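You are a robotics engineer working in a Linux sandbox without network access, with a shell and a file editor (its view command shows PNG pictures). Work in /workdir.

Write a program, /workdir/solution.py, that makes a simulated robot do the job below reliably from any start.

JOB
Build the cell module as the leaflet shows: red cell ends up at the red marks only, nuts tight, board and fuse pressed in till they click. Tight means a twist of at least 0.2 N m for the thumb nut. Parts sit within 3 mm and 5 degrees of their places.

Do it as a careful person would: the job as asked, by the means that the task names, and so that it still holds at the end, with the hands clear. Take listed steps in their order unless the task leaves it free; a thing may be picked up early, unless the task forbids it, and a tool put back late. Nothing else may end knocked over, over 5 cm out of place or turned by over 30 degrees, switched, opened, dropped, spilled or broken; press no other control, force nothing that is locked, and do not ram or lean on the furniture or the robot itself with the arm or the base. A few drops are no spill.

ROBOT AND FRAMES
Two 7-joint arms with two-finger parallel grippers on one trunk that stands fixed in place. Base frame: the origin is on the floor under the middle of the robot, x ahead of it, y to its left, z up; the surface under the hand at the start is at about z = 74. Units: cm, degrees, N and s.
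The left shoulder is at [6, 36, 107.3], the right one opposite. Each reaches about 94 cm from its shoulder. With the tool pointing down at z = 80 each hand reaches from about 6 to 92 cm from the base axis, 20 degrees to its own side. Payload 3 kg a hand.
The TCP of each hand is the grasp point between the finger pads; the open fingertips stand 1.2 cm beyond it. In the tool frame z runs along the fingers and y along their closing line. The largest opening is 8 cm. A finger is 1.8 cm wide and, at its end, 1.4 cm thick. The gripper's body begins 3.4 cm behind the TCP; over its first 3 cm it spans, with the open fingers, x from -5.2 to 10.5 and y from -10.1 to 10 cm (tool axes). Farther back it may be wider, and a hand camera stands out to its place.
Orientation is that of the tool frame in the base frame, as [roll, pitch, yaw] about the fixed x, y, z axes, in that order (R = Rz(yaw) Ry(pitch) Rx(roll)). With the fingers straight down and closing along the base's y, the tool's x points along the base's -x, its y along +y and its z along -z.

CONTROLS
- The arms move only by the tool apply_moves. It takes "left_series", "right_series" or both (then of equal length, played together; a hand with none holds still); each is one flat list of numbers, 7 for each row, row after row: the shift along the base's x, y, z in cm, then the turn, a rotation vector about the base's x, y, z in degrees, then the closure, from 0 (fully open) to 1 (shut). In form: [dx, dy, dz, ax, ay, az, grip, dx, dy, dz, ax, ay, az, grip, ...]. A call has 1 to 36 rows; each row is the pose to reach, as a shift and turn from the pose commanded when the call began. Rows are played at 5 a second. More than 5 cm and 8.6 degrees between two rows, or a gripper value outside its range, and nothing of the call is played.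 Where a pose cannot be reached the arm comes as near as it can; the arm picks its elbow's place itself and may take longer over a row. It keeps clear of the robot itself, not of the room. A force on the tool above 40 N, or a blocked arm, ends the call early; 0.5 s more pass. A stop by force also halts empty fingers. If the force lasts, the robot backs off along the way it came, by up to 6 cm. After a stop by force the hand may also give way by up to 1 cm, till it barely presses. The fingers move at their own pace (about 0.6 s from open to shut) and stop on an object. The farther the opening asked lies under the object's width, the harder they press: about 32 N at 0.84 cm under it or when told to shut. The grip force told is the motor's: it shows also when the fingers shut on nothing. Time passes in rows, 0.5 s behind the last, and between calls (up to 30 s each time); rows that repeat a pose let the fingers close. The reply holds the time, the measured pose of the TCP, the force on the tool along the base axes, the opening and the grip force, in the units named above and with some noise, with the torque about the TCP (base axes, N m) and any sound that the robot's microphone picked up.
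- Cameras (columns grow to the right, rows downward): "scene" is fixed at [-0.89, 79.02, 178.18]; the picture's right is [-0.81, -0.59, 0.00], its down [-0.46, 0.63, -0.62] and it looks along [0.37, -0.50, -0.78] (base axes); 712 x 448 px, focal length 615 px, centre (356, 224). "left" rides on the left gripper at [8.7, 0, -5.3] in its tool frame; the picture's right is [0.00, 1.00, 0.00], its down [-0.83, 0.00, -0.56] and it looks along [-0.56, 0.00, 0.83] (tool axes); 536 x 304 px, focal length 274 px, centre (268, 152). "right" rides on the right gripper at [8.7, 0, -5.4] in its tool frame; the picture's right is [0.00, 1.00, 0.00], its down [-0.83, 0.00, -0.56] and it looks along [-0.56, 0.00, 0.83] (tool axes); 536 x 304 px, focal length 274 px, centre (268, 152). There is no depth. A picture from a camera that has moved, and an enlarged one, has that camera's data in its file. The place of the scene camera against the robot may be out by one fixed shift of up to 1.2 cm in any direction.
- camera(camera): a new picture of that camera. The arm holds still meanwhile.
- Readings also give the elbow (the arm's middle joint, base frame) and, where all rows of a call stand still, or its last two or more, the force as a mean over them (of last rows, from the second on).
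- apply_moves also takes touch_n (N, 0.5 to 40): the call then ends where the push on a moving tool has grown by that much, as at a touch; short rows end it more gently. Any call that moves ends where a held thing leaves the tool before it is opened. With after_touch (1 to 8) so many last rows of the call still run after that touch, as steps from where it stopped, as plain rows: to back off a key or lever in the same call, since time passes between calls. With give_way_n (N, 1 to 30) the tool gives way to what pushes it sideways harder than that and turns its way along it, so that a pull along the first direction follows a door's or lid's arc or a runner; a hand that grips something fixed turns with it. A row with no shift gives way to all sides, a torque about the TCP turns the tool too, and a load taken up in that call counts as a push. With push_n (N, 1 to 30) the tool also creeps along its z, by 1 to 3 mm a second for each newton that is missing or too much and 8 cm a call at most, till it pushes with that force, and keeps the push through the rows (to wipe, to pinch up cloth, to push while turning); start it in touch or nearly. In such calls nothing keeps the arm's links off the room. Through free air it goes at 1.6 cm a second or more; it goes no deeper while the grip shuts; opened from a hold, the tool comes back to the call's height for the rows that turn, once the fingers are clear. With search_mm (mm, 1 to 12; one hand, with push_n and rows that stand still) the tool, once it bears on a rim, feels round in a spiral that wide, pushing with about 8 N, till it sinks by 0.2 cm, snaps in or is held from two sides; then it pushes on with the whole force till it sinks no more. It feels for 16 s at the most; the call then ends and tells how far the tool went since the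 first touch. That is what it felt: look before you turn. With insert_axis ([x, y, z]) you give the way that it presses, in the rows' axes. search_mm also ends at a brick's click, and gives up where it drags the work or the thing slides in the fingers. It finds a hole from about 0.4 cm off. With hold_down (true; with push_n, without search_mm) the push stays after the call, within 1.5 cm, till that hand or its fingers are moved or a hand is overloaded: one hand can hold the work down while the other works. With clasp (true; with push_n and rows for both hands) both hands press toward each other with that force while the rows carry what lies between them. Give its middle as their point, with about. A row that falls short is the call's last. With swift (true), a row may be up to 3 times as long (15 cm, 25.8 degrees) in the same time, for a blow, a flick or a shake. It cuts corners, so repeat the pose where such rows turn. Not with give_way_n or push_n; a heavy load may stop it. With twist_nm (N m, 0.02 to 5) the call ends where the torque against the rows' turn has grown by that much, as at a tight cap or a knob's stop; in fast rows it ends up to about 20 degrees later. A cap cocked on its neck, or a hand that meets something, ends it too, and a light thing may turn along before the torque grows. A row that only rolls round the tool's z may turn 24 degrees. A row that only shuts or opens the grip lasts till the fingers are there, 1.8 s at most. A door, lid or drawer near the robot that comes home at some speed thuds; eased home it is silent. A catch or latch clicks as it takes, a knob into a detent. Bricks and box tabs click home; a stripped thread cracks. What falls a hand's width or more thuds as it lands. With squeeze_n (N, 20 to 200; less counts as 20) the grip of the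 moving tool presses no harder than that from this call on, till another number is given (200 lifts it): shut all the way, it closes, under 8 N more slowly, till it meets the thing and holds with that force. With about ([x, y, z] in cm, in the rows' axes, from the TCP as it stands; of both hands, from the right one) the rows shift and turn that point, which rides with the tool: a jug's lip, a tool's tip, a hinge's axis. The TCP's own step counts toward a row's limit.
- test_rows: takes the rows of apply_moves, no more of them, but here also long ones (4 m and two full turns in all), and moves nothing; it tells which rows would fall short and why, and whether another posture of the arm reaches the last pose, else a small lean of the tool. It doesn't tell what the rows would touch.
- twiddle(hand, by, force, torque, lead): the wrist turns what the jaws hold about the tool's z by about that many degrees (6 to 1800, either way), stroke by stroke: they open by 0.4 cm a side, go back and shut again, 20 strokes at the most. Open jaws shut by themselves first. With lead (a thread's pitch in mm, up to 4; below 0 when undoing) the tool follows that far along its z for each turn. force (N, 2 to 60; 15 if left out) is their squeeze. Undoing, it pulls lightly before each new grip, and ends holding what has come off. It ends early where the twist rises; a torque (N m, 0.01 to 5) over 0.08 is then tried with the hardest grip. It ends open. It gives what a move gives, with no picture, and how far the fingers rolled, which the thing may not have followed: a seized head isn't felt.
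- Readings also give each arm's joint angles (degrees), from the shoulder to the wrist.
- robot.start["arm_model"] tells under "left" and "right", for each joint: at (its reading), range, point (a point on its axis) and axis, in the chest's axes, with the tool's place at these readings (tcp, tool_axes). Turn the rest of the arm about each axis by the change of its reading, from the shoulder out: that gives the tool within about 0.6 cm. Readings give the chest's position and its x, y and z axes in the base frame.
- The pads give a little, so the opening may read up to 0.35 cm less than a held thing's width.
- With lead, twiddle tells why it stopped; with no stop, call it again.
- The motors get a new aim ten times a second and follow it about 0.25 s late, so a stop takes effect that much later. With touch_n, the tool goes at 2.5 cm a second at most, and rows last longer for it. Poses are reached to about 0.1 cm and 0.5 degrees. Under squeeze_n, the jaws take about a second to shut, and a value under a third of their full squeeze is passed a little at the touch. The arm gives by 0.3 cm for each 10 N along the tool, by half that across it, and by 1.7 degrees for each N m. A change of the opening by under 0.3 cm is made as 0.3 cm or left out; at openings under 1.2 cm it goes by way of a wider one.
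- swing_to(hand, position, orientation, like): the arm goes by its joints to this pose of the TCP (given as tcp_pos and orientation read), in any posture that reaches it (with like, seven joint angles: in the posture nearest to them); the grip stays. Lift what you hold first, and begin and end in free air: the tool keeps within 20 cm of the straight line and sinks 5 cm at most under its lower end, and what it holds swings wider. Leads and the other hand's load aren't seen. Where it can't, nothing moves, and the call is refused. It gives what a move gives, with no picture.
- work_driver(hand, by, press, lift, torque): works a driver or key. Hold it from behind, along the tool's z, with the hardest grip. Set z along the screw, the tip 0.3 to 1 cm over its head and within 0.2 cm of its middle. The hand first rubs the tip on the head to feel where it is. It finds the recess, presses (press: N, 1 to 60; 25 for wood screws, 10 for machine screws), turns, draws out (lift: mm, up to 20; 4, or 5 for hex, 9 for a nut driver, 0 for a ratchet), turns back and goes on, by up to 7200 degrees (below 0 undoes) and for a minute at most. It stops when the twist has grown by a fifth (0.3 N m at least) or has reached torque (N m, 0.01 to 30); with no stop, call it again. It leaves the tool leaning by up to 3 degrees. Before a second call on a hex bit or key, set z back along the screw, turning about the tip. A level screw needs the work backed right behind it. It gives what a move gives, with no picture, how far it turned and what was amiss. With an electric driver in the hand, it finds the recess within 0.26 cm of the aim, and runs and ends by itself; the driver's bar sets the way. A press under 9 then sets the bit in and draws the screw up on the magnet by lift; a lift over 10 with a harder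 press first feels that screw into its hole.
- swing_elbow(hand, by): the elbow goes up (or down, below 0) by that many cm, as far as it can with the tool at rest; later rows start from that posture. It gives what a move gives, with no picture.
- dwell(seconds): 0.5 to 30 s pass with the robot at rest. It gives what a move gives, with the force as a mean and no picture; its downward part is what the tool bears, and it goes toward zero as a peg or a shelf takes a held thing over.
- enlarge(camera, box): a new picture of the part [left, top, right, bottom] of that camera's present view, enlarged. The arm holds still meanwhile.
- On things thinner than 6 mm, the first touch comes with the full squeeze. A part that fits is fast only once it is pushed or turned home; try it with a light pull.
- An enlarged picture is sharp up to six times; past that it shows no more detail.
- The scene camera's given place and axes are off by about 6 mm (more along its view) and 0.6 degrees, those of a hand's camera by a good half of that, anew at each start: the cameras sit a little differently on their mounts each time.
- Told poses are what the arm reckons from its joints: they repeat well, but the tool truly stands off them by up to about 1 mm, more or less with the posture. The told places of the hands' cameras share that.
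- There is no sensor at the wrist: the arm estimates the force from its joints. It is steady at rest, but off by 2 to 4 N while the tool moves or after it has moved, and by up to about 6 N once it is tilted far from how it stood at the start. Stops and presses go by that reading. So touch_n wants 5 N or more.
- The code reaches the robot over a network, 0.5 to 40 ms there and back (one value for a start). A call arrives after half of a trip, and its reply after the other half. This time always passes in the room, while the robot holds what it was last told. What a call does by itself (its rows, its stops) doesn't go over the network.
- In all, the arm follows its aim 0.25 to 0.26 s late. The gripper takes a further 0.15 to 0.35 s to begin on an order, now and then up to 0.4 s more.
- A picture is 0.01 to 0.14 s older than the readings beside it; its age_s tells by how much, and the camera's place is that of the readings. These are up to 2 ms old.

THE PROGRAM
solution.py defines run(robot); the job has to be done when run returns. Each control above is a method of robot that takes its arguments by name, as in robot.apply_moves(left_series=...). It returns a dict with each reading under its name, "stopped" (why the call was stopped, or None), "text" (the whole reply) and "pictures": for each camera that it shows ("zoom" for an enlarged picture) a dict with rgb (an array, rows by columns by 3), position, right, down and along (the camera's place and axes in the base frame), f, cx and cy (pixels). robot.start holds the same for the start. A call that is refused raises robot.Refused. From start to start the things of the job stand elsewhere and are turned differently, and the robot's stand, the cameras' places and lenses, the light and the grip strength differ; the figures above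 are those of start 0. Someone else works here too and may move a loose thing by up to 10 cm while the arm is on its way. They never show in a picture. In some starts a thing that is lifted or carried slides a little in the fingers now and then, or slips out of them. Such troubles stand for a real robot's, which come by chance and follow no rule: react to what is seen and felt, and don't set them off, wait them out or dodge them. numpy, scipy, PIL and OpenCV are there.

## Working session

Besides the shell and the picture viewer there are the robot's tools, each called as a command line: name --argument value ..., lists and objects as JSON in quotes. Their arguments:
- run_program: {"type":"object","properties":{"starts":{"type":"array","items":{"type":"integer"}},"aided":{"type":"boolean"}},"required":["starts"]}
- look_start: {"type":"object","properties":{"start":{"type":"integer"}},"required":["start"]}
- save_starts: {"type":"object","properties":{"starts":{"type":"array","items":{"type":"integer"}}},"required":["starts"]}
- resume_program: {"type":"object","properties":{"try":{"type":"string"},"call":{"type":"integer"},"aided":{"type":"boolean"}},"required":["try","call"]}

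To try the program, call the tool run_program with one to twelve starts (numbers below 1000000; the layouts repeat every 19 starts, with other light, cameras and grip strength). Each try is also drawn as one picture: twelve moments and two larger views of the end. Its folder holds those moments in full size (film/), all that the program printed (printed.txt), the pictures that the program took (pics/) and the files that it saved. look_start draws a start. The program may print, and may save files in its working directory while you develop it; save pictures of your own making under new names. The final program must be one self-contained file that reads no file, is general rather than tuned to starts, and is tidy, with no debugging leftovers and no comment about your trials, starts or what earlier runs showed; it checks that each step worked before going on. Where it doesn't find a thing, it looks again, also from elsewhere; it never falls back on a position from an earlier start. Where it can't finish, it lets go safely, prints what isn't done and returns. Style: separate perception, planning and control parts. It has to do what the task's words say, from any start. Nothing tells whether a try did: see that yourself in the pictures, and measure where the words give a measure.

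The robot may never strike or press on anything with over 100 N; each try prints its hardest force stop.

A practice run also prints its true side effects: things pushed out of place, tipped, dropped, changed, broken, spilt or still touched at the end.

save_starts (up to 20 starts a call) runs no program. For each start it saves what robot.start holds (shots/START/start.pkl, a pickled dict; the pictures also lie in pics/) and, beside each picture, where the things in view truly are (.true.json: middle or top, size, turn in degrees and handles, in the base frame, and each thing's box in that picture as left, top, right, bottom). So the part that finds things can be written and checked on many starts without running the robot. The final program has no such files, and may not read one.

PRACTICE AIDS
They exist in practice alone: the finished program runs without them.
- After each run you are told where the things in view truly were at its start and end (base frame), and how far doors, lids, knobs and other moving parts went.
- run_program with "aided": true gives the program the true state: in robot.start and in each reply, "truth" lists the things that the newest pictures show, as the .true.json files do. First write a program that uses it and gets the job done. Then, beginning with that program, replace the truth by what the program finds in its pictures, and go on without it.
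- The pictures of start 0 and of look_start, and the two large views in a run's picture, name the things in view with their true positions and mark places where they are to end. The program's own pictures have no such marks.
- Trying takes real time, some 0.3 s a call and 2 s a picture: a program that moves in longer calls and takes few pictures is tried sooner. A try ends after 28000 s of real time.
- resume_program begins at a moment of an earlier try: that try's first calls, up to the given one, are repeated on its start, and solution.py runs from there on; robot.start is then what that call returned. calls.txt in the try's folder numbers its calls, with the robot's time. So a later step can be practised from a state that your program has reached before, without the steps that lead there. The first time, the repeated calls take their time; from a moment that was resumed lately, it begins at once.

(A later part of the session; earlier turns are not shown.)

```bash
cd /workdir; ls runs/087_start1030/pics | sort -n | tail -70 | tr '\n' ' '; cat src/50_plan.py | sed -n 1,330p
```

```text
932_right.json 932_right.png 935_right.json 935_right.png 938_right.json 938_right.png 947_left.json 947_left.png 951_left.json 951_left.png 954_left.json 954_left.png 960_right.json 960_right.png 963_right.json 963_right.png 966_right.json 966_right.png 978_left.json 978_left.png 981_left.json 981_left.png 987_right.json 987_right.png 990_right.json 990_right.png 1000_left.json 1000_left.png 1003_left.json 1003_left.png 1006_left.json 1006_left.png 1012_right.json 1012_right.png 1015_right.json 1015_right.png 1018_right.json 1018_right.png 1027_left.json 1027_left.png 1030_left.json 1030_left.png 1033_left.json 1033_left.png 1039_right.json 1039_right.png 1042_right.json 1042_right.png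 1045_right.json 1045_right.png 1058_left.json 1058_left.png 1061_left.json 1061_left.png 1067_right.json 1067_right.png 1070_right.json 1070_right.png 1079_left.json 1079_left.png 1082_left.json 1082_left.png 1085_left.json 1085_left.png 1091_right.json 1091_right.png 1094_right.json 1094_right.png 1097_right.json 1097_right.png 

# ======================================================================================
# Planning
# ======================================================================================

DOWN = turn(y=180)
TIP = 1.2  # how far the fingertips stand beyond the TCP
RELEASE = 0.45  # how much wider than a thing the fingers open to let it go
HANDING_ROOM = 1.6  # how much wider they open when it goes from hand to hand
TRAVEL_Z = TABLE_Z + 12.0  # the hands and their loads travel above this
RESTING = np.array([-17.0, 6.0, 0.0, 106.0, 0.0, 68.0, -17.0])  # joint angles with the hand high and to the side
UPRIGHT = np.array([-17.0, 0.0, 0.0, 112.0, 0.0, 68.0, -17.0])  # the same with the first and third axes in line
CAMERA = shift(8.665, 0.0, -5.365) @ turn(y=-34.2) @ turn(z=90)  # a hand camera in its tool frame


@functools.lru_cache(maxsize=None)
def hand_shape(opening):
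    return Shape(hand_prisms(opening, margin=0.15))


@functools.lru_cache(maxsize=None)
def finger_shape(opening):
    """The fingers as they hide things in the hand's own pictures."""
    return Shape(finger_prisms(opening, margin=0.2))


def hand_at(pose, opening):
    return Body(hand_shape(round(opening, 1)), pose)


def gaps_round(scene, body, without, most):
    """The gaps, up to most, between a body and the things near it."""
    points = apply(body.pose, body.shape.wire)
    low, high = points.min(0) - most, points.max(0) + most
    for other in scene.things(*without) + scene.room:
        corners = outline(other)
        if (corners.min(0) < high).all() and (corners.max(0) > low).all():
            yield separation(body, other, most)


def clearance(scene, body, *without, most=1.0):
    """The gap between a body and everything else but the table, up to most."""
    least = most
    for gap in gaps_round(scene, body, without, most):
        least = min(least, gap)
        if least < 0:
            break
    return least


def swing_and_yaw(pose):
    """Splits a tool pose into a level rotation vector, its tilt, and the yaw of the upright tool."""
    axis = np.cross(-UP, pose[:3, 2])
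    swing = unit(axis) * (180.0 - tilt_of(pose))
    return swing, yaw_of(inverse(turn(*swing)) @ pose @ DOWN)


class Reach:
    """A rough model of an arm, to rank poses before the robot is asked about them."""

    WRIST, OFFSET, UPPER_ARM, FOREARM, MOST = 20.7, 8.8, 32.7, 39.3, 70.0

    def __init__(self, model, chest):
        self.shoulder = np.array(model["point"][0]) + chest
        self.sense = np.sign(np.dot(model["axis"][6], model["tool_axes"][2]))
        self.middle = -np.mean(model["range"][6]) * self.sense
        self.half_range = np.ptp(model["range"][6]) / 2
        self.model, self.chest = model, chest

    def tool_at(self, joints):
        """The tool pose at these joint angles."""
        model, pose = self.model, shift(*self.model["tcp"])
        pose[:3, :3] = Rotation.from_matrix(np.transpose(model["tool_axes"])).as_matrix()
        for point, axis, angle in reversed(list(zip(model["point"], model["axis"], joints - model["at"]))):
            pose = shift(*point) @ turn(*angle * unit(axis)) @ shift(*np.negative(point)) @ pose
        return shift(*self.chest) @ pose

    def posture(self, pose):
        """With the elbow at its highest: the line from the shoulder to the wrist, how far the tool is bent
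        down from the forearm, and how far the last joint stands from the middle of its range."""
        aside = unit(apply(inverse(pose), self.shoulder) * [1, 1, 0])
        line = apply(pose, self.OFFSET * aside - self.WRIST * UP) - self.shoulder
        stretch, along = length(line), unit(line)
        part = (stretch ** 2 + self.UPPER_ARM ** 2 - self.FOREARM ** 2) / (2 * stretch)
        upper_arm = part * along + np.sqrt(max(self.UPPER_ARM ** 2 - part ** 2, 0.0)) * unit(UP - along * along[2])
        plane = np.array([-UP, unit(line * [1, 1, 0])])
        bend = heading(plane @ (line - upper_arm)) - heading(plane @ pose[:3, 2]) - 12.0
        return line, bend, wrap(heading(apply(inverse(pose), self.shoulder + upper_arm)) - self.middle)

    def roll(self, pose):
        return self.posture(pose)[2]

    def across(self, pose):
        """How far the hand is over on the other arm's side."""
        return max(0.0, -np.sign(self.shoulder[1]) * pose[1, 3])

    def strain(self, pose):
        """From 0 for an easy pose to infinity for one out of reach."""
        line, bend, roll = self.posture(pose)
        nearest, farthest = length(np.maximum(line, [-np.inf, -np.inf, 0.0])), length(line)  # on the way down to it
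        if nearest < 22.0 or farthest > self.MOST or abs(roll) > self.half_range - 12:
            return np.inf
        return (max(farthest - 62.0, 29.0 - nearest, 0.0) / 5) ** 2 + (max(10 - bend, 0.0) / 20) ** 2 + (roll / 150) ** 4

    def line(self, start, end, step=3.0, turn_step=12.0, eased=False):
        """Poses from start to end; the tool turns the way round that keeps the last joint in its range."""
        (swing, yaw), (last_swing, last_yaw) = swing_and_yaw(start), swing_and_yaw(end)
        round_shoulder = wrap(heading(end[:3, 3] - self.shoulder) - heading(start[:3, 3] - self.shoulder))
        expected = self.roll(end) - self.roll(start) + round_shoulder
        spin = expected + wrap(last_yaw - yaw - expected)
        size = max(length(end[:3, 3] - start[:3, 3]) / step, (abs(spin) + length(last_swing - swing)) / turn_step)
        if eased:
            count = int(size + 2.5)
            speeds = np.minimum(np.minimum(np.arange(count), np.arange(count)[::-1]) * 0.4 + 0.3, 1.0)
            while speeds.sum() < size:
                speeds = np.insert(speeds, len(speeds) // 2, 1.0)
        else:
            speeds = np.ones(int(size) + 1)
        return [shift(*(start[:3, 3] + part * (end[:3, 3] - start[:3, 3]))) @ turn(*(swing + part * (last_swing - swing)))
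                @ turn(z=yaw + part * spin) @ DOWN for part in np.cumsum(speeds) / speeds.sum()]


Load = namedtuple("Load", "shape hold")  # hold is its pose in the tool frame


def moving_bodies(pose, opening, load):
    return [hand_at(pose, opening)] + ([Body(load.shape, pose @ load.hold)] if load else [])


def above(pose, opening, load=None):
    """The pose, lifted straight up to the height for travel."""
    return raised(pose, max(0.0, TRAVEL_Z - min(lowest(body) for body in moving_bodies(pose, opening, load))))


def routes(scene, reach, start, end, opening, load=None):
    """Lists of corners that lead from start to end clear of everything: up, across and down."""
    first, last = above(start, opening, load), above(end, opening, load)
    first_gap, last_gap = (min(clearance(scene, body) for body in moving_bodies(pose, opening, load)) for pose in (first, last))
    if last_gap < 0:
        return
    wanted = min(first_gap, last_gap) - 0.2
    for lift, back in ((0, 0), (4, 0), (0, 12), (9, 0), (6, 16), (16, 0), (16, 16)):
        corners = [raised(first, lift), raised(last, lift)]
        if back:
            across = reach.line(*corners)
            corners.insert(1, shift(x=-back) @ across[len(across) // 2])
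        samples = [pose for one, other in zip(corners, corners[1:]) for pose in reach.line(one, other, 2.5, 15.0)]
        bodies = [body for pose in samples for body in moving_bodies(pose, opening, load)]
        if all(lowest(body) > TRAVEL_Z - 2.5 and clearance(scene, body) >= wanted for body in bodies):
            yield corners + [end]


def view_pose(target, distance, yaw, lean):
    """The tool pose from which the hand camera looks at a point from that far."""
    camera = tool_pose([0, 0, 0], yaw, lean) @ CAMERA
    return tool_pose(target - distance * camera[:3, 2] - camera[:3, 3], yaw, lean)


def before_plain_ground(scene, pose, load):
    """The pose and some beside it; first those at which the camera sees the fewest like things behind the load."""
    def clutter(option):
        eye = (option @ CAMERA)[:3, 3]
        rays = unit(apply(option @ load.hold, 1.25 * load.shape.wire) - eye)
        return sum(np.isfinite(thing.shape.cast(apply(inverse(thing.pose), eye), rays @ thing.pose[:3, :3])[0]).sum()
                   for thing in scene.things() if thing.shape is load.shape)

    return sorted((shift(*aside * pose[:3, 1] * [1, 1, 0]) @ pose for aside in (0, 3, -3, 5, -5, 8, -8)), key=clutter)


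def off_table(tool, width):
    """The tool pose, lifted as far as the fingertips need to clear the table."""
    tips = list(itertools.product((-0.9, 0.9), (-width / 2 - 1.7, width / 2 + 1.7), (TIP,)))
    return raised(tool, max(0.0, TABLE_Z + 0.12 - apply(tool, tips)[:, 2].min()))


class Grip(namedtuple("Grip", "point along width spin lean askew roll aside back cost", defaults=[0.0] * 7)):
    """A way to take a thing. The TCP goes to a point of it, and the tool's yaw stands spin degrees from its
    axis number along. Gripped askew, the thing turns to the pads. aside and back move the TCP off the point."""

    def on(self, pose):
        yaw = self.spin + self.askew + (0.0 if self.along is None else heading(pose[:3, self.along]))
        tool = tool_pose(apply(pose, self.point), yaw) @ turn(x=self.roll) @ turn(y=self.lean)
        return off_table(tool @ shift(self.aside, 0.0, -self.back), self.width)

    def suits(self, thing):
        """Whether the fingers pass the thing on their way down, and their pads then cover the point."""
        pose = self.on(thing.pose)
        return (np.abs(apply(inverse(pose) @ thing.pose, self.point)).max() < 1.08
                and all(separation(hand_at(raised(pose, height), self.opening()), thing) > 0 for height in (0.0, 0.6, 1.2)))

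    def is_met_by(self, opening):
        """Whether shut fingers that read this opening have the thing between them."""
        return -0.5 < opening - self.width < 0.25

    def opening(self):
        """How wide the fingers stand on the way down."""
        askew = np.radians(abs(self.askew))
        return min(8.0, self.width / np.cos(askew) + 1.8 * np.tan(askew) + 0.7)


WIDTHS = {CELL: 2 * CELL_RADIUS, NUT: 2 * NUT_RADIUS, BAR: BAR_WIDTH, BOARD: BOARD_WIDTH,
          SHORT_STRIP: STRIP_WIDTH, LONG_STRIP: STRIP_WIDTH, FUSE: FUSE_WIDTH}
NUT_GRIP = (0, 0, TIP + 0.25)


def upright_grips(thing):
    """Grips from above on a thing that stands as it will be mounted."""
    kind = thing.kind
    if not kind.symmetry:
        point = (0, 0, np.sign(thing.pose[2, 2]) * (CELL_LENGTH / 2 - 0.15)) if kind is CELL else NUT_GRIP
        return [Grip(point, None, WIDTHS[kind], spin) for spin in range(-180, 180, 15)]
    if kind is FUSE:
        return [Grip((0, 0, FUSE_HEIGHT - 0.3), 0, FUSE_THICKNESS, spin) for spin in (0, 180)]
    places, height = {BAR: ((0, 2, -2), 0.13), BOARD: ((0, 1, -1), 0.13),
                      SHORT_STRIP: ((0, 2, -2), 0.72), LONG_STRIP: ((0, 2, -2, 7.7), 0.72)}[kind]
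    plain_end = 1.0 if kind is BOARD else 0.0  # the camera measures the board best by its connector
    return [Grip((x, 0, TIP + height), 0, WIDTHS[kind], spin, cost=abs(x) / 4 + cost)
            for x in places for spin, cost in ((0, 0.0), (180, plain_end))]


def righting_grips(thing, end):
    """Slanted grips on a lying cell or fuse, after which it can be turned with that end (1 or -1) up."""
    tilt = np.degrees(np.arccos(end * thing.pose[2, 2]))
    places, most = ((2.4, 1.2), (48, 30)) if thing.kind is CELL else ((1.8,), (50, 32))
    if thing.kind is CELL and tilt < 60:
        places = (CELL_LENGTH / 2 - 0.15, *places)
    return [Grip((0, 0, end * z), 2, WIDTHS[thing.kind], spin + (180 if end < 0 else 0), sense * min(tilt, lean), cost=number / 2)
            for number, z in enumerate(places) for spin, sense, lean in zip((0, 180), (1, -1), most)]


# The ways to pinch each kind: the axis along which the fingers close (None: across a round part),
# the width there, the middle of the points that can be taken, and how far they reach from it.
PINCHES = {CELL: [(None, WIDTHS[CELL], (0, 0, 0), (0, 0, 3.2)), (2, CELL_LENGTH, (0, 0, 0), (0, 0, 0))],
           NUT: [(None, WIDTHS[NUT], (0, 0, 0.9), (0, 0, 0.3)), (2, NUT_HEIGHT, (0, 0, 0.7), (0, 0, 0))],
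           FUSE: [(0, FUSE_WIDTH, (0, 0, 1.0), (0, 0, 0.7)), (1, FUSE_THICKNESS, (0, 0, 1.0), (1.1, 0, 0.7)),
                  (2, FUSE_HEIGHT + BLADE_LENGTH, (0, 0, 0.45), (0, 0, 0))],
           BAR: [(1, BAR_WIDTH, (0, 0, 0.5), (9, 0, 0))],
           BOARD: [(1, BOARD_WIDTH, (0, 0, 0.65), (3, 0, 0)), (2, BOARD_HEIGHT, (0.5, 0, 0.65), (2, 1.2, 0))],
           **{kind: [(1, STRIP_WIDTH, (0, 0, 0.7), (7, 0, 0)), (2, STRIP_HEIGHT, (0, 0, 0.7), (7, 0.9, 0))]
              for kind in (SHORT_STRIP, LONG_STRIP)}}


@functools.lru_cache(maxsize=None)
def varied_grips(pinch, lying, count=5000):
    """Grips drawn at random round a plain pinch, each with some of its numbers changed."""
    (axis, width, middle, reach), random = pinch, np.random.default_rng(0)
    along, spins = (axis, (90, -90)) if axis is not None else (2, (0, 180)) if lying else (None, range(0, 360, 10))
    most = np.array([*reach, 55, 42 if axis is None or reach[0] > 1.5 else 22, 25, 0.65, 0.85])
    changed = random.random((count, 8)) < random.uniform(0.4, 1.0, (count, 1)) * [0.8, 0.8, 0.8, 1.2, 1.0, 0.5, 0.5, 0.6]
    steps = np.unique(np.round(random.uniform(-1, 1, (count, 8)) * changed, 1) * most, axis=0)
    steps[:, 7] = np.abs(steps[:, 7])
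    costs = 0.3 + 0.5 * (axis == 2) + np.abs(steps) @ [1 / 3, 1 / 3, 1 / 3, 1 / 25, 1 / 12, 1 / 8, 2.0, 2.0]
    return [Grip(middle + step[:3], along, width, spin, *step[3:], cost)
            for step, cost in zip(steps, costs) for spin in random.permutation(spins)[:2]]


def shifting_grips(thing):
    """All grips that may take a thing out of a tight spot."""
    grips = [grip._replace(lean=lean, cost=grip.cost + abs(lean) / 20)
             for grip in upright_grips(thing) for lean in (0, 25, -20) if is_upright(thing)]
    return grips + [grip for pinch in PINCHES[thing.kind] if pinch[0] is None or abs(thing.pose[2, pinch[0]]) < 0.6
                    for grip in varied_grips(pinch, is_lying(thing))]


def fastening_grips(thing):
    """Where the hand goes to tighten a nut, or to press on the top of another part."""
    if thing.kind is NUT:
        return upright_grips(thing)
    return [Grip((0, 0, thing.shape.high[2] + TIP + 0.4), 0, 0.0, spin) for spin in range(-180, 180, 90)]


def held_pose(thing, grip, tool):
    """The thing's pose in the tool frame once the pads have centred and squared it."""
    hold = inverse(tool) @ thing.pose
    point = apply(hold, grip.point)
    if thing.kind.symmetry or abs(hold[1, 2]) > 0.75:
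        axis = hold[:3, np.abs(hold[1, :3]).argmax()]
        square = aligning(axis, axis * [0, 1, 0])
    else:
        square = aligning(hold[:3, 2], hold[:3, 2] * [1, 0, 1])
    return shift(*point * [1, 0, 1]) @ square @ shift(*-point) @ hold


def tool_for(kind, goal, hold, near):
    """The tool pose, of those like near, that puts the held thing at its goal."""
    if kind.symmetry:
        options = [goal @ turn(z=spin) @ inverse(hold) for spin in range(0, 360, kind.symmetry)]
        return min(options, key=lambda pose: length(rotation_between(near, pose)))
    turned = aligning((near @ hold)[:3, 2], goal[:3, 2]) @ near
    return shift(*(goal[:3, 3] - (turned @ hold)[:3, 3])) @ turned


def tools_for(kind, goal, hold, step=15):
    """All tool poses that put the held thing at its goal."""
    first = goal @ inverse(hold)
    if not kind.symmetry and abs(goal[2, 2]) > 0.9:
        goal = shift(*goal[:3, 3]) @ turn(z=wrap(yaw_of(goal) - swing_and_yaw(first)[1])) @ shift(*-goal[:3, 3]) @ goal
    return [goal @ turn(z=spin) @ inverse(hold) for spin in range(0, 360, kind.symmetry or step)]


def levelled(thing):
    """The thing as it would rest on a level top at the origin, turned as little as it takes."""
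    pose = shift(*-thing.position) @ thing.pose
    if thing.kind is CELL and is_lying(thing):
        pose = aligning(pose[:3, 2], pose[:3, 2] * [1, 1, 0]) @ pose
    else:
        axis = np.abs(pose[2, :3]).argmax()
        pose = aligning(pose[:3, axis] * np.sign(pose[2, axis]), UP) @ pose
    return raised(pose, -lowest(Body(thing.shape, pose)))


class Seat(namedtuple("Seat", "name kind support relative entry catch", defaults=[0.0])):
    """The place of a part, relative to its support. The part first meets that entry cm above its place.
    One that has to be turned or pressed home rests catch cm above it until then."""

    def holder(self, scene):
        return scene.base if self.support is BASE else scene.stand if self.support is STAND else scene.mounted_of(BAR)[0]

    def is_open(self, scene):
        """Whether its support is there and nothing is mounted in it."""
        return bool(scene.empty([self]) and (self.support is not BAR or scene.mounted_of(BAR)))

    def pose(self, scene):
        return self.holder(scene).pose @ self.relative

    def errors(self, scene, thing):
        """The distance and the angle by which a part is off this seat, into which it cannot sink."""
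        goal = self.pose(scene)
        away = thing.position - goal[:3, 3]
```

View /workdir/runs/087_start1030/film.png

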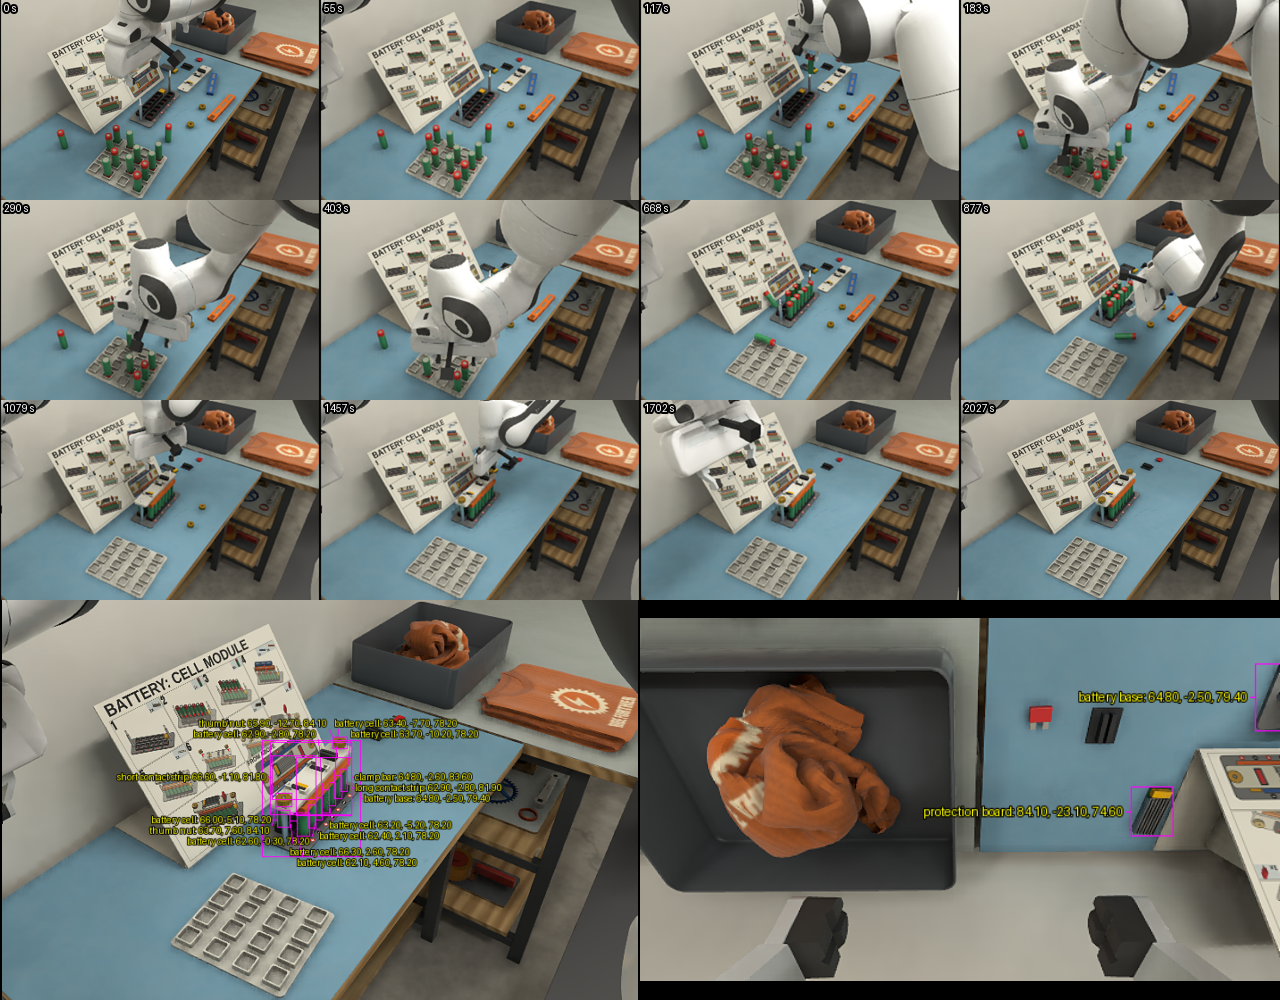

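```bash
cd /workdir && sed -n 330,700p src/50_plan.py
```

```text
        away = thing.position - goal[:3, 3]
        away[2] -= np.clip(away[2], -0.3, 0.0 if thing.fast else self.catch)
        if not self.kind.symmetry:
            return length(away), tilt_of(inverse(goal) @ thing.pose)
        return length(away), min(length(rotation_between(goal @ turn(z=spin), thing.pose))
                                 for spin in range(0, 360, self.kind.symmetry))


IN_STAND = Seat("fuse in its stand", FUSE, STAND, shift(z=STAND_TOP), BLADE_LENGTH)


def assembly_order(base, shoulder):
    """The seats in the leaflet's order. Each row is filled toward the shoulder, so that the camera sees the next pocket."""
    pockets = sorted(POCKETS, key=lambda pocket: (pocket.y, -length(apply(base.pose, [pocket.x, 0, 0]) - shoulder)))
    cells = [Seat(f"cell {round(x / PITCH) + 4} of the {'long' if y < 0 else 'short'} row", CELL, BASE,
                  shift(x, y, CELL_FOOT + CELL_LENGTH / 2) @ turn(x=0 if red_up else 180), POCKET_RIM - CELL_FOOT)
             for x, y, red_up in pockets]
    strip_z = BAR_Z - STRIP_HEIGHT
    nut_z = BAR_Z + BAR_HEIGHT
    return cells + [
        Seat("blue strip", SHORT_STRIP, BASE, shift(-PITCH / 2, ROW_Y, strip_z), 0.6),
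        Seat("orange strip", LONG_STRIP, BASE, shift(0.0, -ROW_Y, strip_z), 0.6),
        Seat("clamp bar", BAR, BASE, shift(z=BAR_Z), STUD_TOP - BAR_Z),
        Seat("first nut", NUT, BAR, shift(-STUD_X, 0.0, BAR_HEIGHT), STUD_TOP - nut_z, 0.6),
        Seat("second nut", NUT, BAR, shift(STUD_X, 0.0, BAR_HEIGHT), STUD_TOP - nut_z, 0.6),
        Seat("board", BOARD, BAR, shift(BOARD_X, 0.0, PAD_TOP), 0.6, 0.15),
        Seat("fuse", FUSE, BAR, shift(HOLDER_X, 0.0, HOLDER_TOP) @ turn(z=90), BLADE_LENGTH, 0.5)]


def is_reversed(thing, seat):
    """Whether a thing stands on the end that belongs on top."""
    return not is_lying(thing) and thing.pose[2, 2] * seat.relative[2, 2] < 0


def unfinished(scene, seats):
    """The seats that still need work, step by step; within a step, all parts are put on before any is made fast."""
    slack = [thing.seat for thing in scene.mounted if thing.seat.catch and not thing.fast]
    steps = [seat.kind for seat in seats]
    return sorted(scene.empty(seats) + slack, key=lambda seat: steps.index(seat.kind))


Pick = namedtuple("Pick", "cost arm grip pose hold")


class Move(namedtuple("Move", "cost arm thing grip pick place goal seat")):
    """Carries a thing to its goal: a pose in the seat or, without one, on the table; or the other hand's Pick."""

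    def opening(self):
        return self.grip.opening()

    def stations(self):
        load = self.arm.carried() or Load(self.thing.shape, held_pose(self.thing, self.grip, self.pick))
        taking = [above(self.pick, self.opening()), self.pick, above(self.pick, self.grip.width, load)]
        return ([] if self.arm.load else taking) + [above(self.place, self.grip.width, load), self.place]


class Shove(namedtuple("Shove", "cost arm thing fingers pick place")):
    """Pushes a thing along with a fingertip, while the fingers stand that far apart."""

    def opening(self):
        return self.fingers

    def stations(self):
        return [above(self.pick, self.fingers), self.pick, self.place]


class Planner:
    """Chooses the arm, the grip and the poses for moving a thing."""

    LEAST_GAP = 0.05
    MOST_ACROSS = 26.0  # a later move is not counted on if its hand would come that near the other arm

    def __init__(self, scene, arms, failed):
        self.scene, self.arms, self.failed, self.gaps = scene, arms, failed, {}

    def cost(self, arm, pose, opening, thing, spare=0.0):
        """How awkward a pose of the hand is; infinite where it is out of reach, or the hand touches something on its way down."""
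        strain = arm.reach.strain(pose)
        if strain == np.inf:
            return strain
        key = (thing, round(opening, 1), *np.round(pose[:3].ravel(), 2))
        if key not in self.gaps:
            hand = hand_at(pose, opening)
            gap = clearance(self.scene, hand, thing, most=0.6) if lowest(hand) > TABLE_Z else -1.0
            passing = (clearance(self.scene, hand_at(raised(pose, height), opening), thing, most=0.1) for height in (1.5, 3.0, 4.5, 6.5))
            self.gaps[key] = gap if gap > 0 and all(other > self.LEAST_GAP for other in passing) else -1.0
        gap = self.gaps[key]
        return strain + 6 * (0.6 - gap) ** 2 if gap > self.LEAST_GAP + spare else np.inf

    def tries(self, arm, pose):
        """How often a move from about that pose has failed; one of the same arm from near it counts half."""
        offsets = [offset_from(move.pick, pose) for move in self.failed if move.arm is arm]
        return sum(1.0 if length(offset / [1, 1, 1, 20, 20, 20]) < 0.6 else 0.5 * (length(offset[:3]) < 3) for offset in offsets)

    def picks(self, thing, grips, most=16, wanted=lambda pick: True):
        """The best ways to take the thing, some for each arm."""
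        picks, best = {arm: [] for arm in self.arms}, np.inf
        spare = 0.08 * min(3, sum(length(thing.position - place) < 1.0 for place in self.scene.cramped))
        for grip in sorted(grips, key=lambda one: one.cost):
            arms = [arm for arm, own in picks.items() if len(own) < most or grip.cost < own[-1].cost]
            if not arms or grip.cost > best + 2.5:
                break
            pose = grip.on(thing.pose)
            for arm in arms:
                across = arm.reach.across(pose)
                cost = grip.cost + self.cost(arm, pose, grip.opening(), thing, spare) + 0.5 * arm.parked
                cost += across / 10 + (max(across - 15, 0.0) / 7) ** 2
                if cost < np.inf and grip.suits(thing):
                    pick = Pick(cost + self.tries(arm, pose) ** 2, arm, grip, pose, held_pose(thing, grip, pose))
                    if wanted(pick):
                        picks[arm], best = sorted([*picks[arm], pick], key=lambda one: one.cost)[:most], min(best, pick.cost)
        return sum(picks.values(), [])

    def places(self, arm, thing, hold, width, goal, spare):
        """(cost, pose) for each pose of the hand that sets the held thing at its goal."""
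        for pose in tools_for(thing.kind, goal, hold):
            lifted = off_table(pose, width)
            drop = lifted[2, 3] - pose[2, 3]
            if tilt_of(pose) > 115 and drop < 1.0:
                cost = self.cost(arm, lifted, width + RELEASE, thing, spare)
                if cost < np.inf:
                    yield cost + (180 - tilt_of(pose)) / 60 + 8 * drop ** 2, lifted

    def moves(self, thing, picks, goal, seat=None):
        moves = []
        for cost, arm, grip, pick, hold in picks:
            for more, place in self.places(arm, thing, hold, grip.width, goal, spare=0.0 if seat else 0.5):
                turning = abs(arm.reach.roll(place) - arm.reach.roll(pick)) / 300
                if thing.kind is not CELL or not seat or abs(place[:3, 0] @ self.scene.base.pose[:3, 0]) > 0.99:
                    moves.append(Move(cost + more + turning, arm, thing, grip, pick, place, goal, seat))
        return moves

    def free_spots(self, thing, room, most):
        """Points of the table with that much room round them, those near the thing and the module first."""
        scene = self.scene
        xs, ys = (np.arange(low + room + 1, high - room - 1, 2.0) for low, high in zip(scene.low, scene.high))
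        spots = np.array(list(itertools.product(xs, ys))).reshape(-1, 2)
        taken = np.vstack([apply(other.pose, other.shape.wire[::3])[:, :2] for other in scene.things(thing)])
        gaps = cKDTree(taken).query(spots)[0]
        away = np.linalg.norm(spots - (thing.position[:2] + scene.base.position[:2]) / 2, axis=1)
        chosen = []
        for index in np.argsort(away / 8 - np.minimum(gaps, 9) + 2 * scene.brink(spots)):
            spot = spots[index]
            apart = all(length(spot - other) > 5 for other in chosen) and all(length(spot - other) > 12 for other in scene.shunned)
            if apart and gaps[index] > room and spot[0] < scene.leaflet.position[0] - room:
                chosen.append(spot)
        return chosen[:most]

    def table_goals(self, thing, rest, most=8):
        """Poses on free parts of the table in which the thing rests in that way."""
        turns = [0] if not thing.kind.symmetry and abs(rest[2, 2]) > 0.9 else sorted(range(-150, 181, 30), key=abs)
        for (x, y), yaw in itertools.product(self.free_spots(thing, 4.0, most), turns):
            goal = flat_pose(x, y, yaw) @ rest
            body = Body(thing.shape, goal)
            corners = outline(body)[:, :2]
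            on_table = (corners > self.scene.low + 2).all() and (corners < self.scene.high - 2).all()
            elsewhere = length(offset_from(thing.pose, goal) / [1, 1, 1, 8, 8, 8]) > 2.0
            if on_table and elsewhere and clearance(self.scene, body, thing, most=2.0) >= 2.0:
                yield goal

    def shifting(self, thing, _):
        """(grips, goals, seat) for putting the thing elsewhere as it rests."""
        return shifting_grips(thing), self.table_goals(thing, levelled(thing)), None

    def righting(self, thing, seat):
        """(grips, goals, seat) for standing up a lying cell on the table, or the fuse in its stand."""
        if is_lying(thing) and thing.kind is FUSE and self.scene.stand:
            return righting_grips(thing, 1), [IN_STAND.pose(self.scene)], IN_STAND
        if is_lying(thing) and thing.kind is CELL:
            end = np.sign(seat.relative[2, 2])
            return righting_grips(thing, end), self.table_goals(thing, CELL.rests[int(end < 0)]), None
        return [], [], None

    def first_moves(self, thing, seat, stages, held=()):
        """Moves that begin a way through the stages to the seat. held is the pick of a thing already in a hand."""
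        if not stages:
            goal = seat.pose(self.scene)
            grips = upright_grips(thing) if is_upright(thing) and not is_reversed(thing, seat) else []
            if thing.kind in (CELL, FUSE) and is_lying(thing):
                grips = righting_grips(thing, np.sign(goal[2, 2]))[:1 if thing.kind is FUSE else None]
            return self.moves(thing, held or self.picks(thing, grips), goal, seat)
        grips, goals, stop = stages[0](thing, seat)
        start, picks, found = thing.pose, held or self.picks(thing, grips), []
        for goal in goals if picks else ():
            thing.pose = goal
            after = [move.cost for move in self.first_moves(thing, seat, stages[1:])
                     if move.arm.reach.across(move.pick) < self.MOST_ACROSS] if seat else [0.0]
            thing.pose = start
            moves = after and self.moves(thing, picks, goal, stop)
            if moves:
                found.append([move._replace(cost=move.cost + min(after) + self.scene.brink(goal[:2, 3])) for move in moves])
            if len(found) >= 8:
                break
        return sum(found, [])

    def handing(self, thing, seat, held=()):
        """Moves that hold out a thing to the other hand, which takes it so that it is the right way up."""
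        standing = Thing(thing.kind, raised(seat.relative, 2 * TABLE_Z))
        holds = [(grip, held_pose(standing, grip, grip.on(standing.pose))) for grip in upright_grips(standing) if grip.cost < 1.5]

        def takers(pick):
            return [(grip, hold) for grip, hold in holds
                    if all(separation(hand_at(np.eye(4), pick.grip.width + giving), hand_at(pick.hold @ inverse(hold), grip.width + taking)) > 0.3
                           for giving, taking in ((0, 0), (0, HANDING_ROOM), (HANDING_ROOM, 0)))]

        moves, meeting = [], shift(self.scene.low[0] + 20.0, (self.scene.low[1] + self.scene.high[1]) / 2, TABLE_Z + 24.0)
        for pick in held or self.picks(thing, shifting_grips(thing), 3, takers):
            other, side = next(arm for arm in self.arms if arm is not pick.arm), np.sign(pick.arm.reach.shoulder[1])
            for (grip, hold), spin in itertools.product(takers(pick), range(-180, 180, 15)):
                tilt = tilt_of(pick.hold @ inverse(hold)) / 2
                place = meeting @ turn(x=-side * tilt) @ turn(z=spin) @ DOWN
                pose = place @ pick.hold @ inverse(hold)
                roll = max(abs(pick.arm.reach.roll(place)), abs(other.reach.roll(pose)))
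                if side * pose[1, 2] > 0.9 * np.sin(np.radians(tilt)) and roll < 145:
                    cost = pick.cost + grip.cost + roll / 100 + (90 - tilt) / 20
                    moves.append(Move(cost, pick.arm, thing, pick.grip, pick.pose, place, Pick(0.0, other, grip, pose, hold), None))
        return moves

    def ways(self, things, seat, held=()):
        """Lists of moves that take one of the things toward the seat; the first lists get there in the fewest moves."""
        upright = [thing for thing in things if is_upright(thing) and not is_reversed(thing, seat)]
        lying = [thing for thing in things if thing.kind in (CELL, FUSE) and is_lying(thing)]
        for group in (upright, lying):
            for stages in ((), (self.righting,), (self.shifting,), (self.shifting, self.righting)):
                for some in (group[:3], group[3:]):
                    yield [move for thing in some for move in self.first_moves(thing, seat, stages, held)]
        yield from self.freeing(upright[:2] + lying[:2]) if not held else ()
        for thing in things:
            if thing not in upright + lying:
                yield from self.clearing([thing], held) if thing.kind is not CELL and tilt_of(thing.pose) < 45 else ()
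                yield self.handing(thing, seat, held)
                yield from itertools.chain(self.clearing([thing]), self.freeing([thing])) if not held else ()

    def clearing(self, things, held=()):
        """Moves that only put one of the things on a free part of the table."""
        yield [move for thing in things for move in self.first_moves(thing, None, (self.shifting,), held)]

    def lone_picks(self, thing, *bodies):
        """The ways to take the thing if the other loose things were gone, and those bodies were there."""
        bare = copy.copy(self.scene)
        bare.loose, bare.room = [thing], [*self.scene.room, *bodies]
        return Planner(bare, self.arms, []).picks(thing, shifting_grips(thing))

    def obstacles(self, thing):
        """The fewest loose things without which the thing could be gripped."""
        hands = [hand_at(pick.pose, pick.grip.opening()) for pick in self.lone_picks(thing)]
        return min(([other for other in self.scene.loose if other is not thing and separation(hand, other) < 0.3]
                    for hand in hands), key=len, default=[])

    def hemmed_in(self):
        """The loose things that no hand could get at once the base is full of cells."""
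        cells = Body(ALL_CELLS, self.scene.base.pose)
        return [thing for thing in self.scene.loose if separation(thing, cells, 5.0) < 5.0 and not self.lone_picks(thing, cells)]

    def exits(self, thing):
        """Straight shifts along the table that take a thing well into a place where it can be gripped."""
        start, least, ways = thing.pose, min(clearance(self.scene, thing, thing), 0.1) - 0.2, []
        grips = [grip for grip in shifting_grips(thing) if grip.cost < 1.0]
        for yaw in range(0, 360, 4):
            places = 0
            for number in range(1, 18):
                way = 1.5 * number * turn(z=yaw)[:3, 0]
                thing.pose = shift(*way) @ start
                if clearance(self.scene, thing, thing) < least or self.scene.brink(thing.position[:2]) > 4:
                    break
                places += number % 2 == 0 and bool(self.picks(thing, grips, 1))
                if places == 2:
                    ways.append(way)
                    break
        thing.pose = start
        return sorted(ways, key=length)

    def pushing_pose(self, thing, way, fingers, side):
        """The least cramped pose from which a fingertip can push the thing that way, or None if it would miss the thing."""
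        ahead, points = unit(way), apply(thing.pose, thing.shape.wire)
        middle = np.append((points.min(0) + points.max(0))[:2] / 2, points[:, 2].min())
        behind = middle - (((middle - points) @ ahead).max() + 1.6) * ahead

        def pose_of(numbers):
            yaw, lean, roll, aside, height = numbers
            return (tool_pose(behind + aside * np.cross(UP, ahead) + height * UP, yaw, lean) @ turn(x=roll)
                    @ shift(0.0, side * (fingers + 1.4) / 2, -TIP))

        def misses(pose):
            """By how much the hand is too near the thing at first, bears too little on it later, and is too low."""
            first, later = (hand_at(shift(*step * ahead) @ pose, fingers) for step in (0.0, 1.7))
            return np.array([0.25 - separation(first, thing), separation(later, thing) + 0.65, TABLE_Z + 0.15 - lowest(first)])

        def cramp(numbers):
            pose = pose_of(numbers)
            total = np.maximum(misses(pose), 0.0) @ [4.0, 1.5, 4.0]
            total += 0.02 * min(5.0, *(arm.reach.strain(pose) + self.tries(arm, pose) for arm in self.arms))
            for step, weight in ((0.0, 1.0), (2.0, 1.0), (4.0, 0.5), (7.0, 0.1), (11.0, 0.05)):
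                hand = hand_at(shift(*step * ahead) @ pose, fingers)
                total += weight * sum(0.4 - gap for gap in gaps_round(self.scene, hand, [thing], 0.4))
            return total

        limits = [(-180, 180), (-35, 35), (-42, 42), (-1.2, 1.2), (0.2, 2.0)]
        best = pose_of(differential_evolution(cramp, limits, popsize=8, maxiter=30, seed=len(self.failed), polish=False).x)
        return best if (misses(best) < [0.05, 0.35, 0.05]).all() else None

    def shoves(self, thing):
        """Pushes that take a thing toward an exit as far as the hand can follow."""
        ways, found = [], []
        for likeness, way in itertools.product((0.95, 0.995), self.exits(thing)):
            ways += [way] if all(unit(way) @ unit(other) < likeness for other in ways) else []
        for way, (fingers, side) in itertools.product(ways[:7], ((0.0, 0), (8.0, 1), (8.0, -1))):
            pose = self.pushing_pose(thing, way, fingers, side)
            poses = [shift(*step * unit(way)) @ pose for step in np.arange(0.0, length(way) + 1.0, 1.5) if pose is not None]
            for arm in self.arms:
                costs = list(itertools.takewhile(np.isfinite, (self.cost(arm, one, fingers, thing) for one in poses)))
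                if len(costs) > 2:
                    cost = max(costs) + len(poses) - 0.8 * len(costs) + self.tries(arm, pose) ** 2
                    found.append(Shove(cost, arm, thing, fingers, pose, poses[len(costs) - 1]))
            if len(found) >= 4:
                break
        return found

    def freeing(self, things):
        """Lists of moves that make room round things which no hand can get at."""
        for thing in things:
            yield from self.clearing(self.obstacles(thing))
            yield self.shoves(thing)

    def held(self):
        return [Pick(0.0, arm, arm.grip, arm.pose, arm.hold) for arm in self.arms if arm.load]

    def choices(self, seat):
        """Lists of moves toward filling the seat, the best first. What lies in the way is dealt with before."""
        goal, blocking, held = seat.pose(self.scene), self.scene.in_the_way(), self.held()
        things = sorted((thing for thing in self.scene.loose if thing.kind is seat.kind),
                        key=lambda thing: length(thing.position - goal[:3, 3]))
        if held:
            load = held[0].arm.load
            going_on = load.kind is seat.kind and not (blocking or load.astray and load.kind.symmetry == 360)
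            return itertools.chain(self.ways([load] if going_on else [], seat, held), self.clearing([load], held))
        direct = [thing for thing in things if blocking == [thing] and not is_reversed(thing, seat)]
        return itertools.chain((self.first_moves(thing, seat, ()) for thing in direct), self.clearing(blocking),
                               (self.handing(thing, seat) for thing in things if thing in blocking),
                               self.freeing(blocking), self.clearing(self.hemmed_in() if seat.kind is CELL else []),
                               self.ways(things, seat))
```

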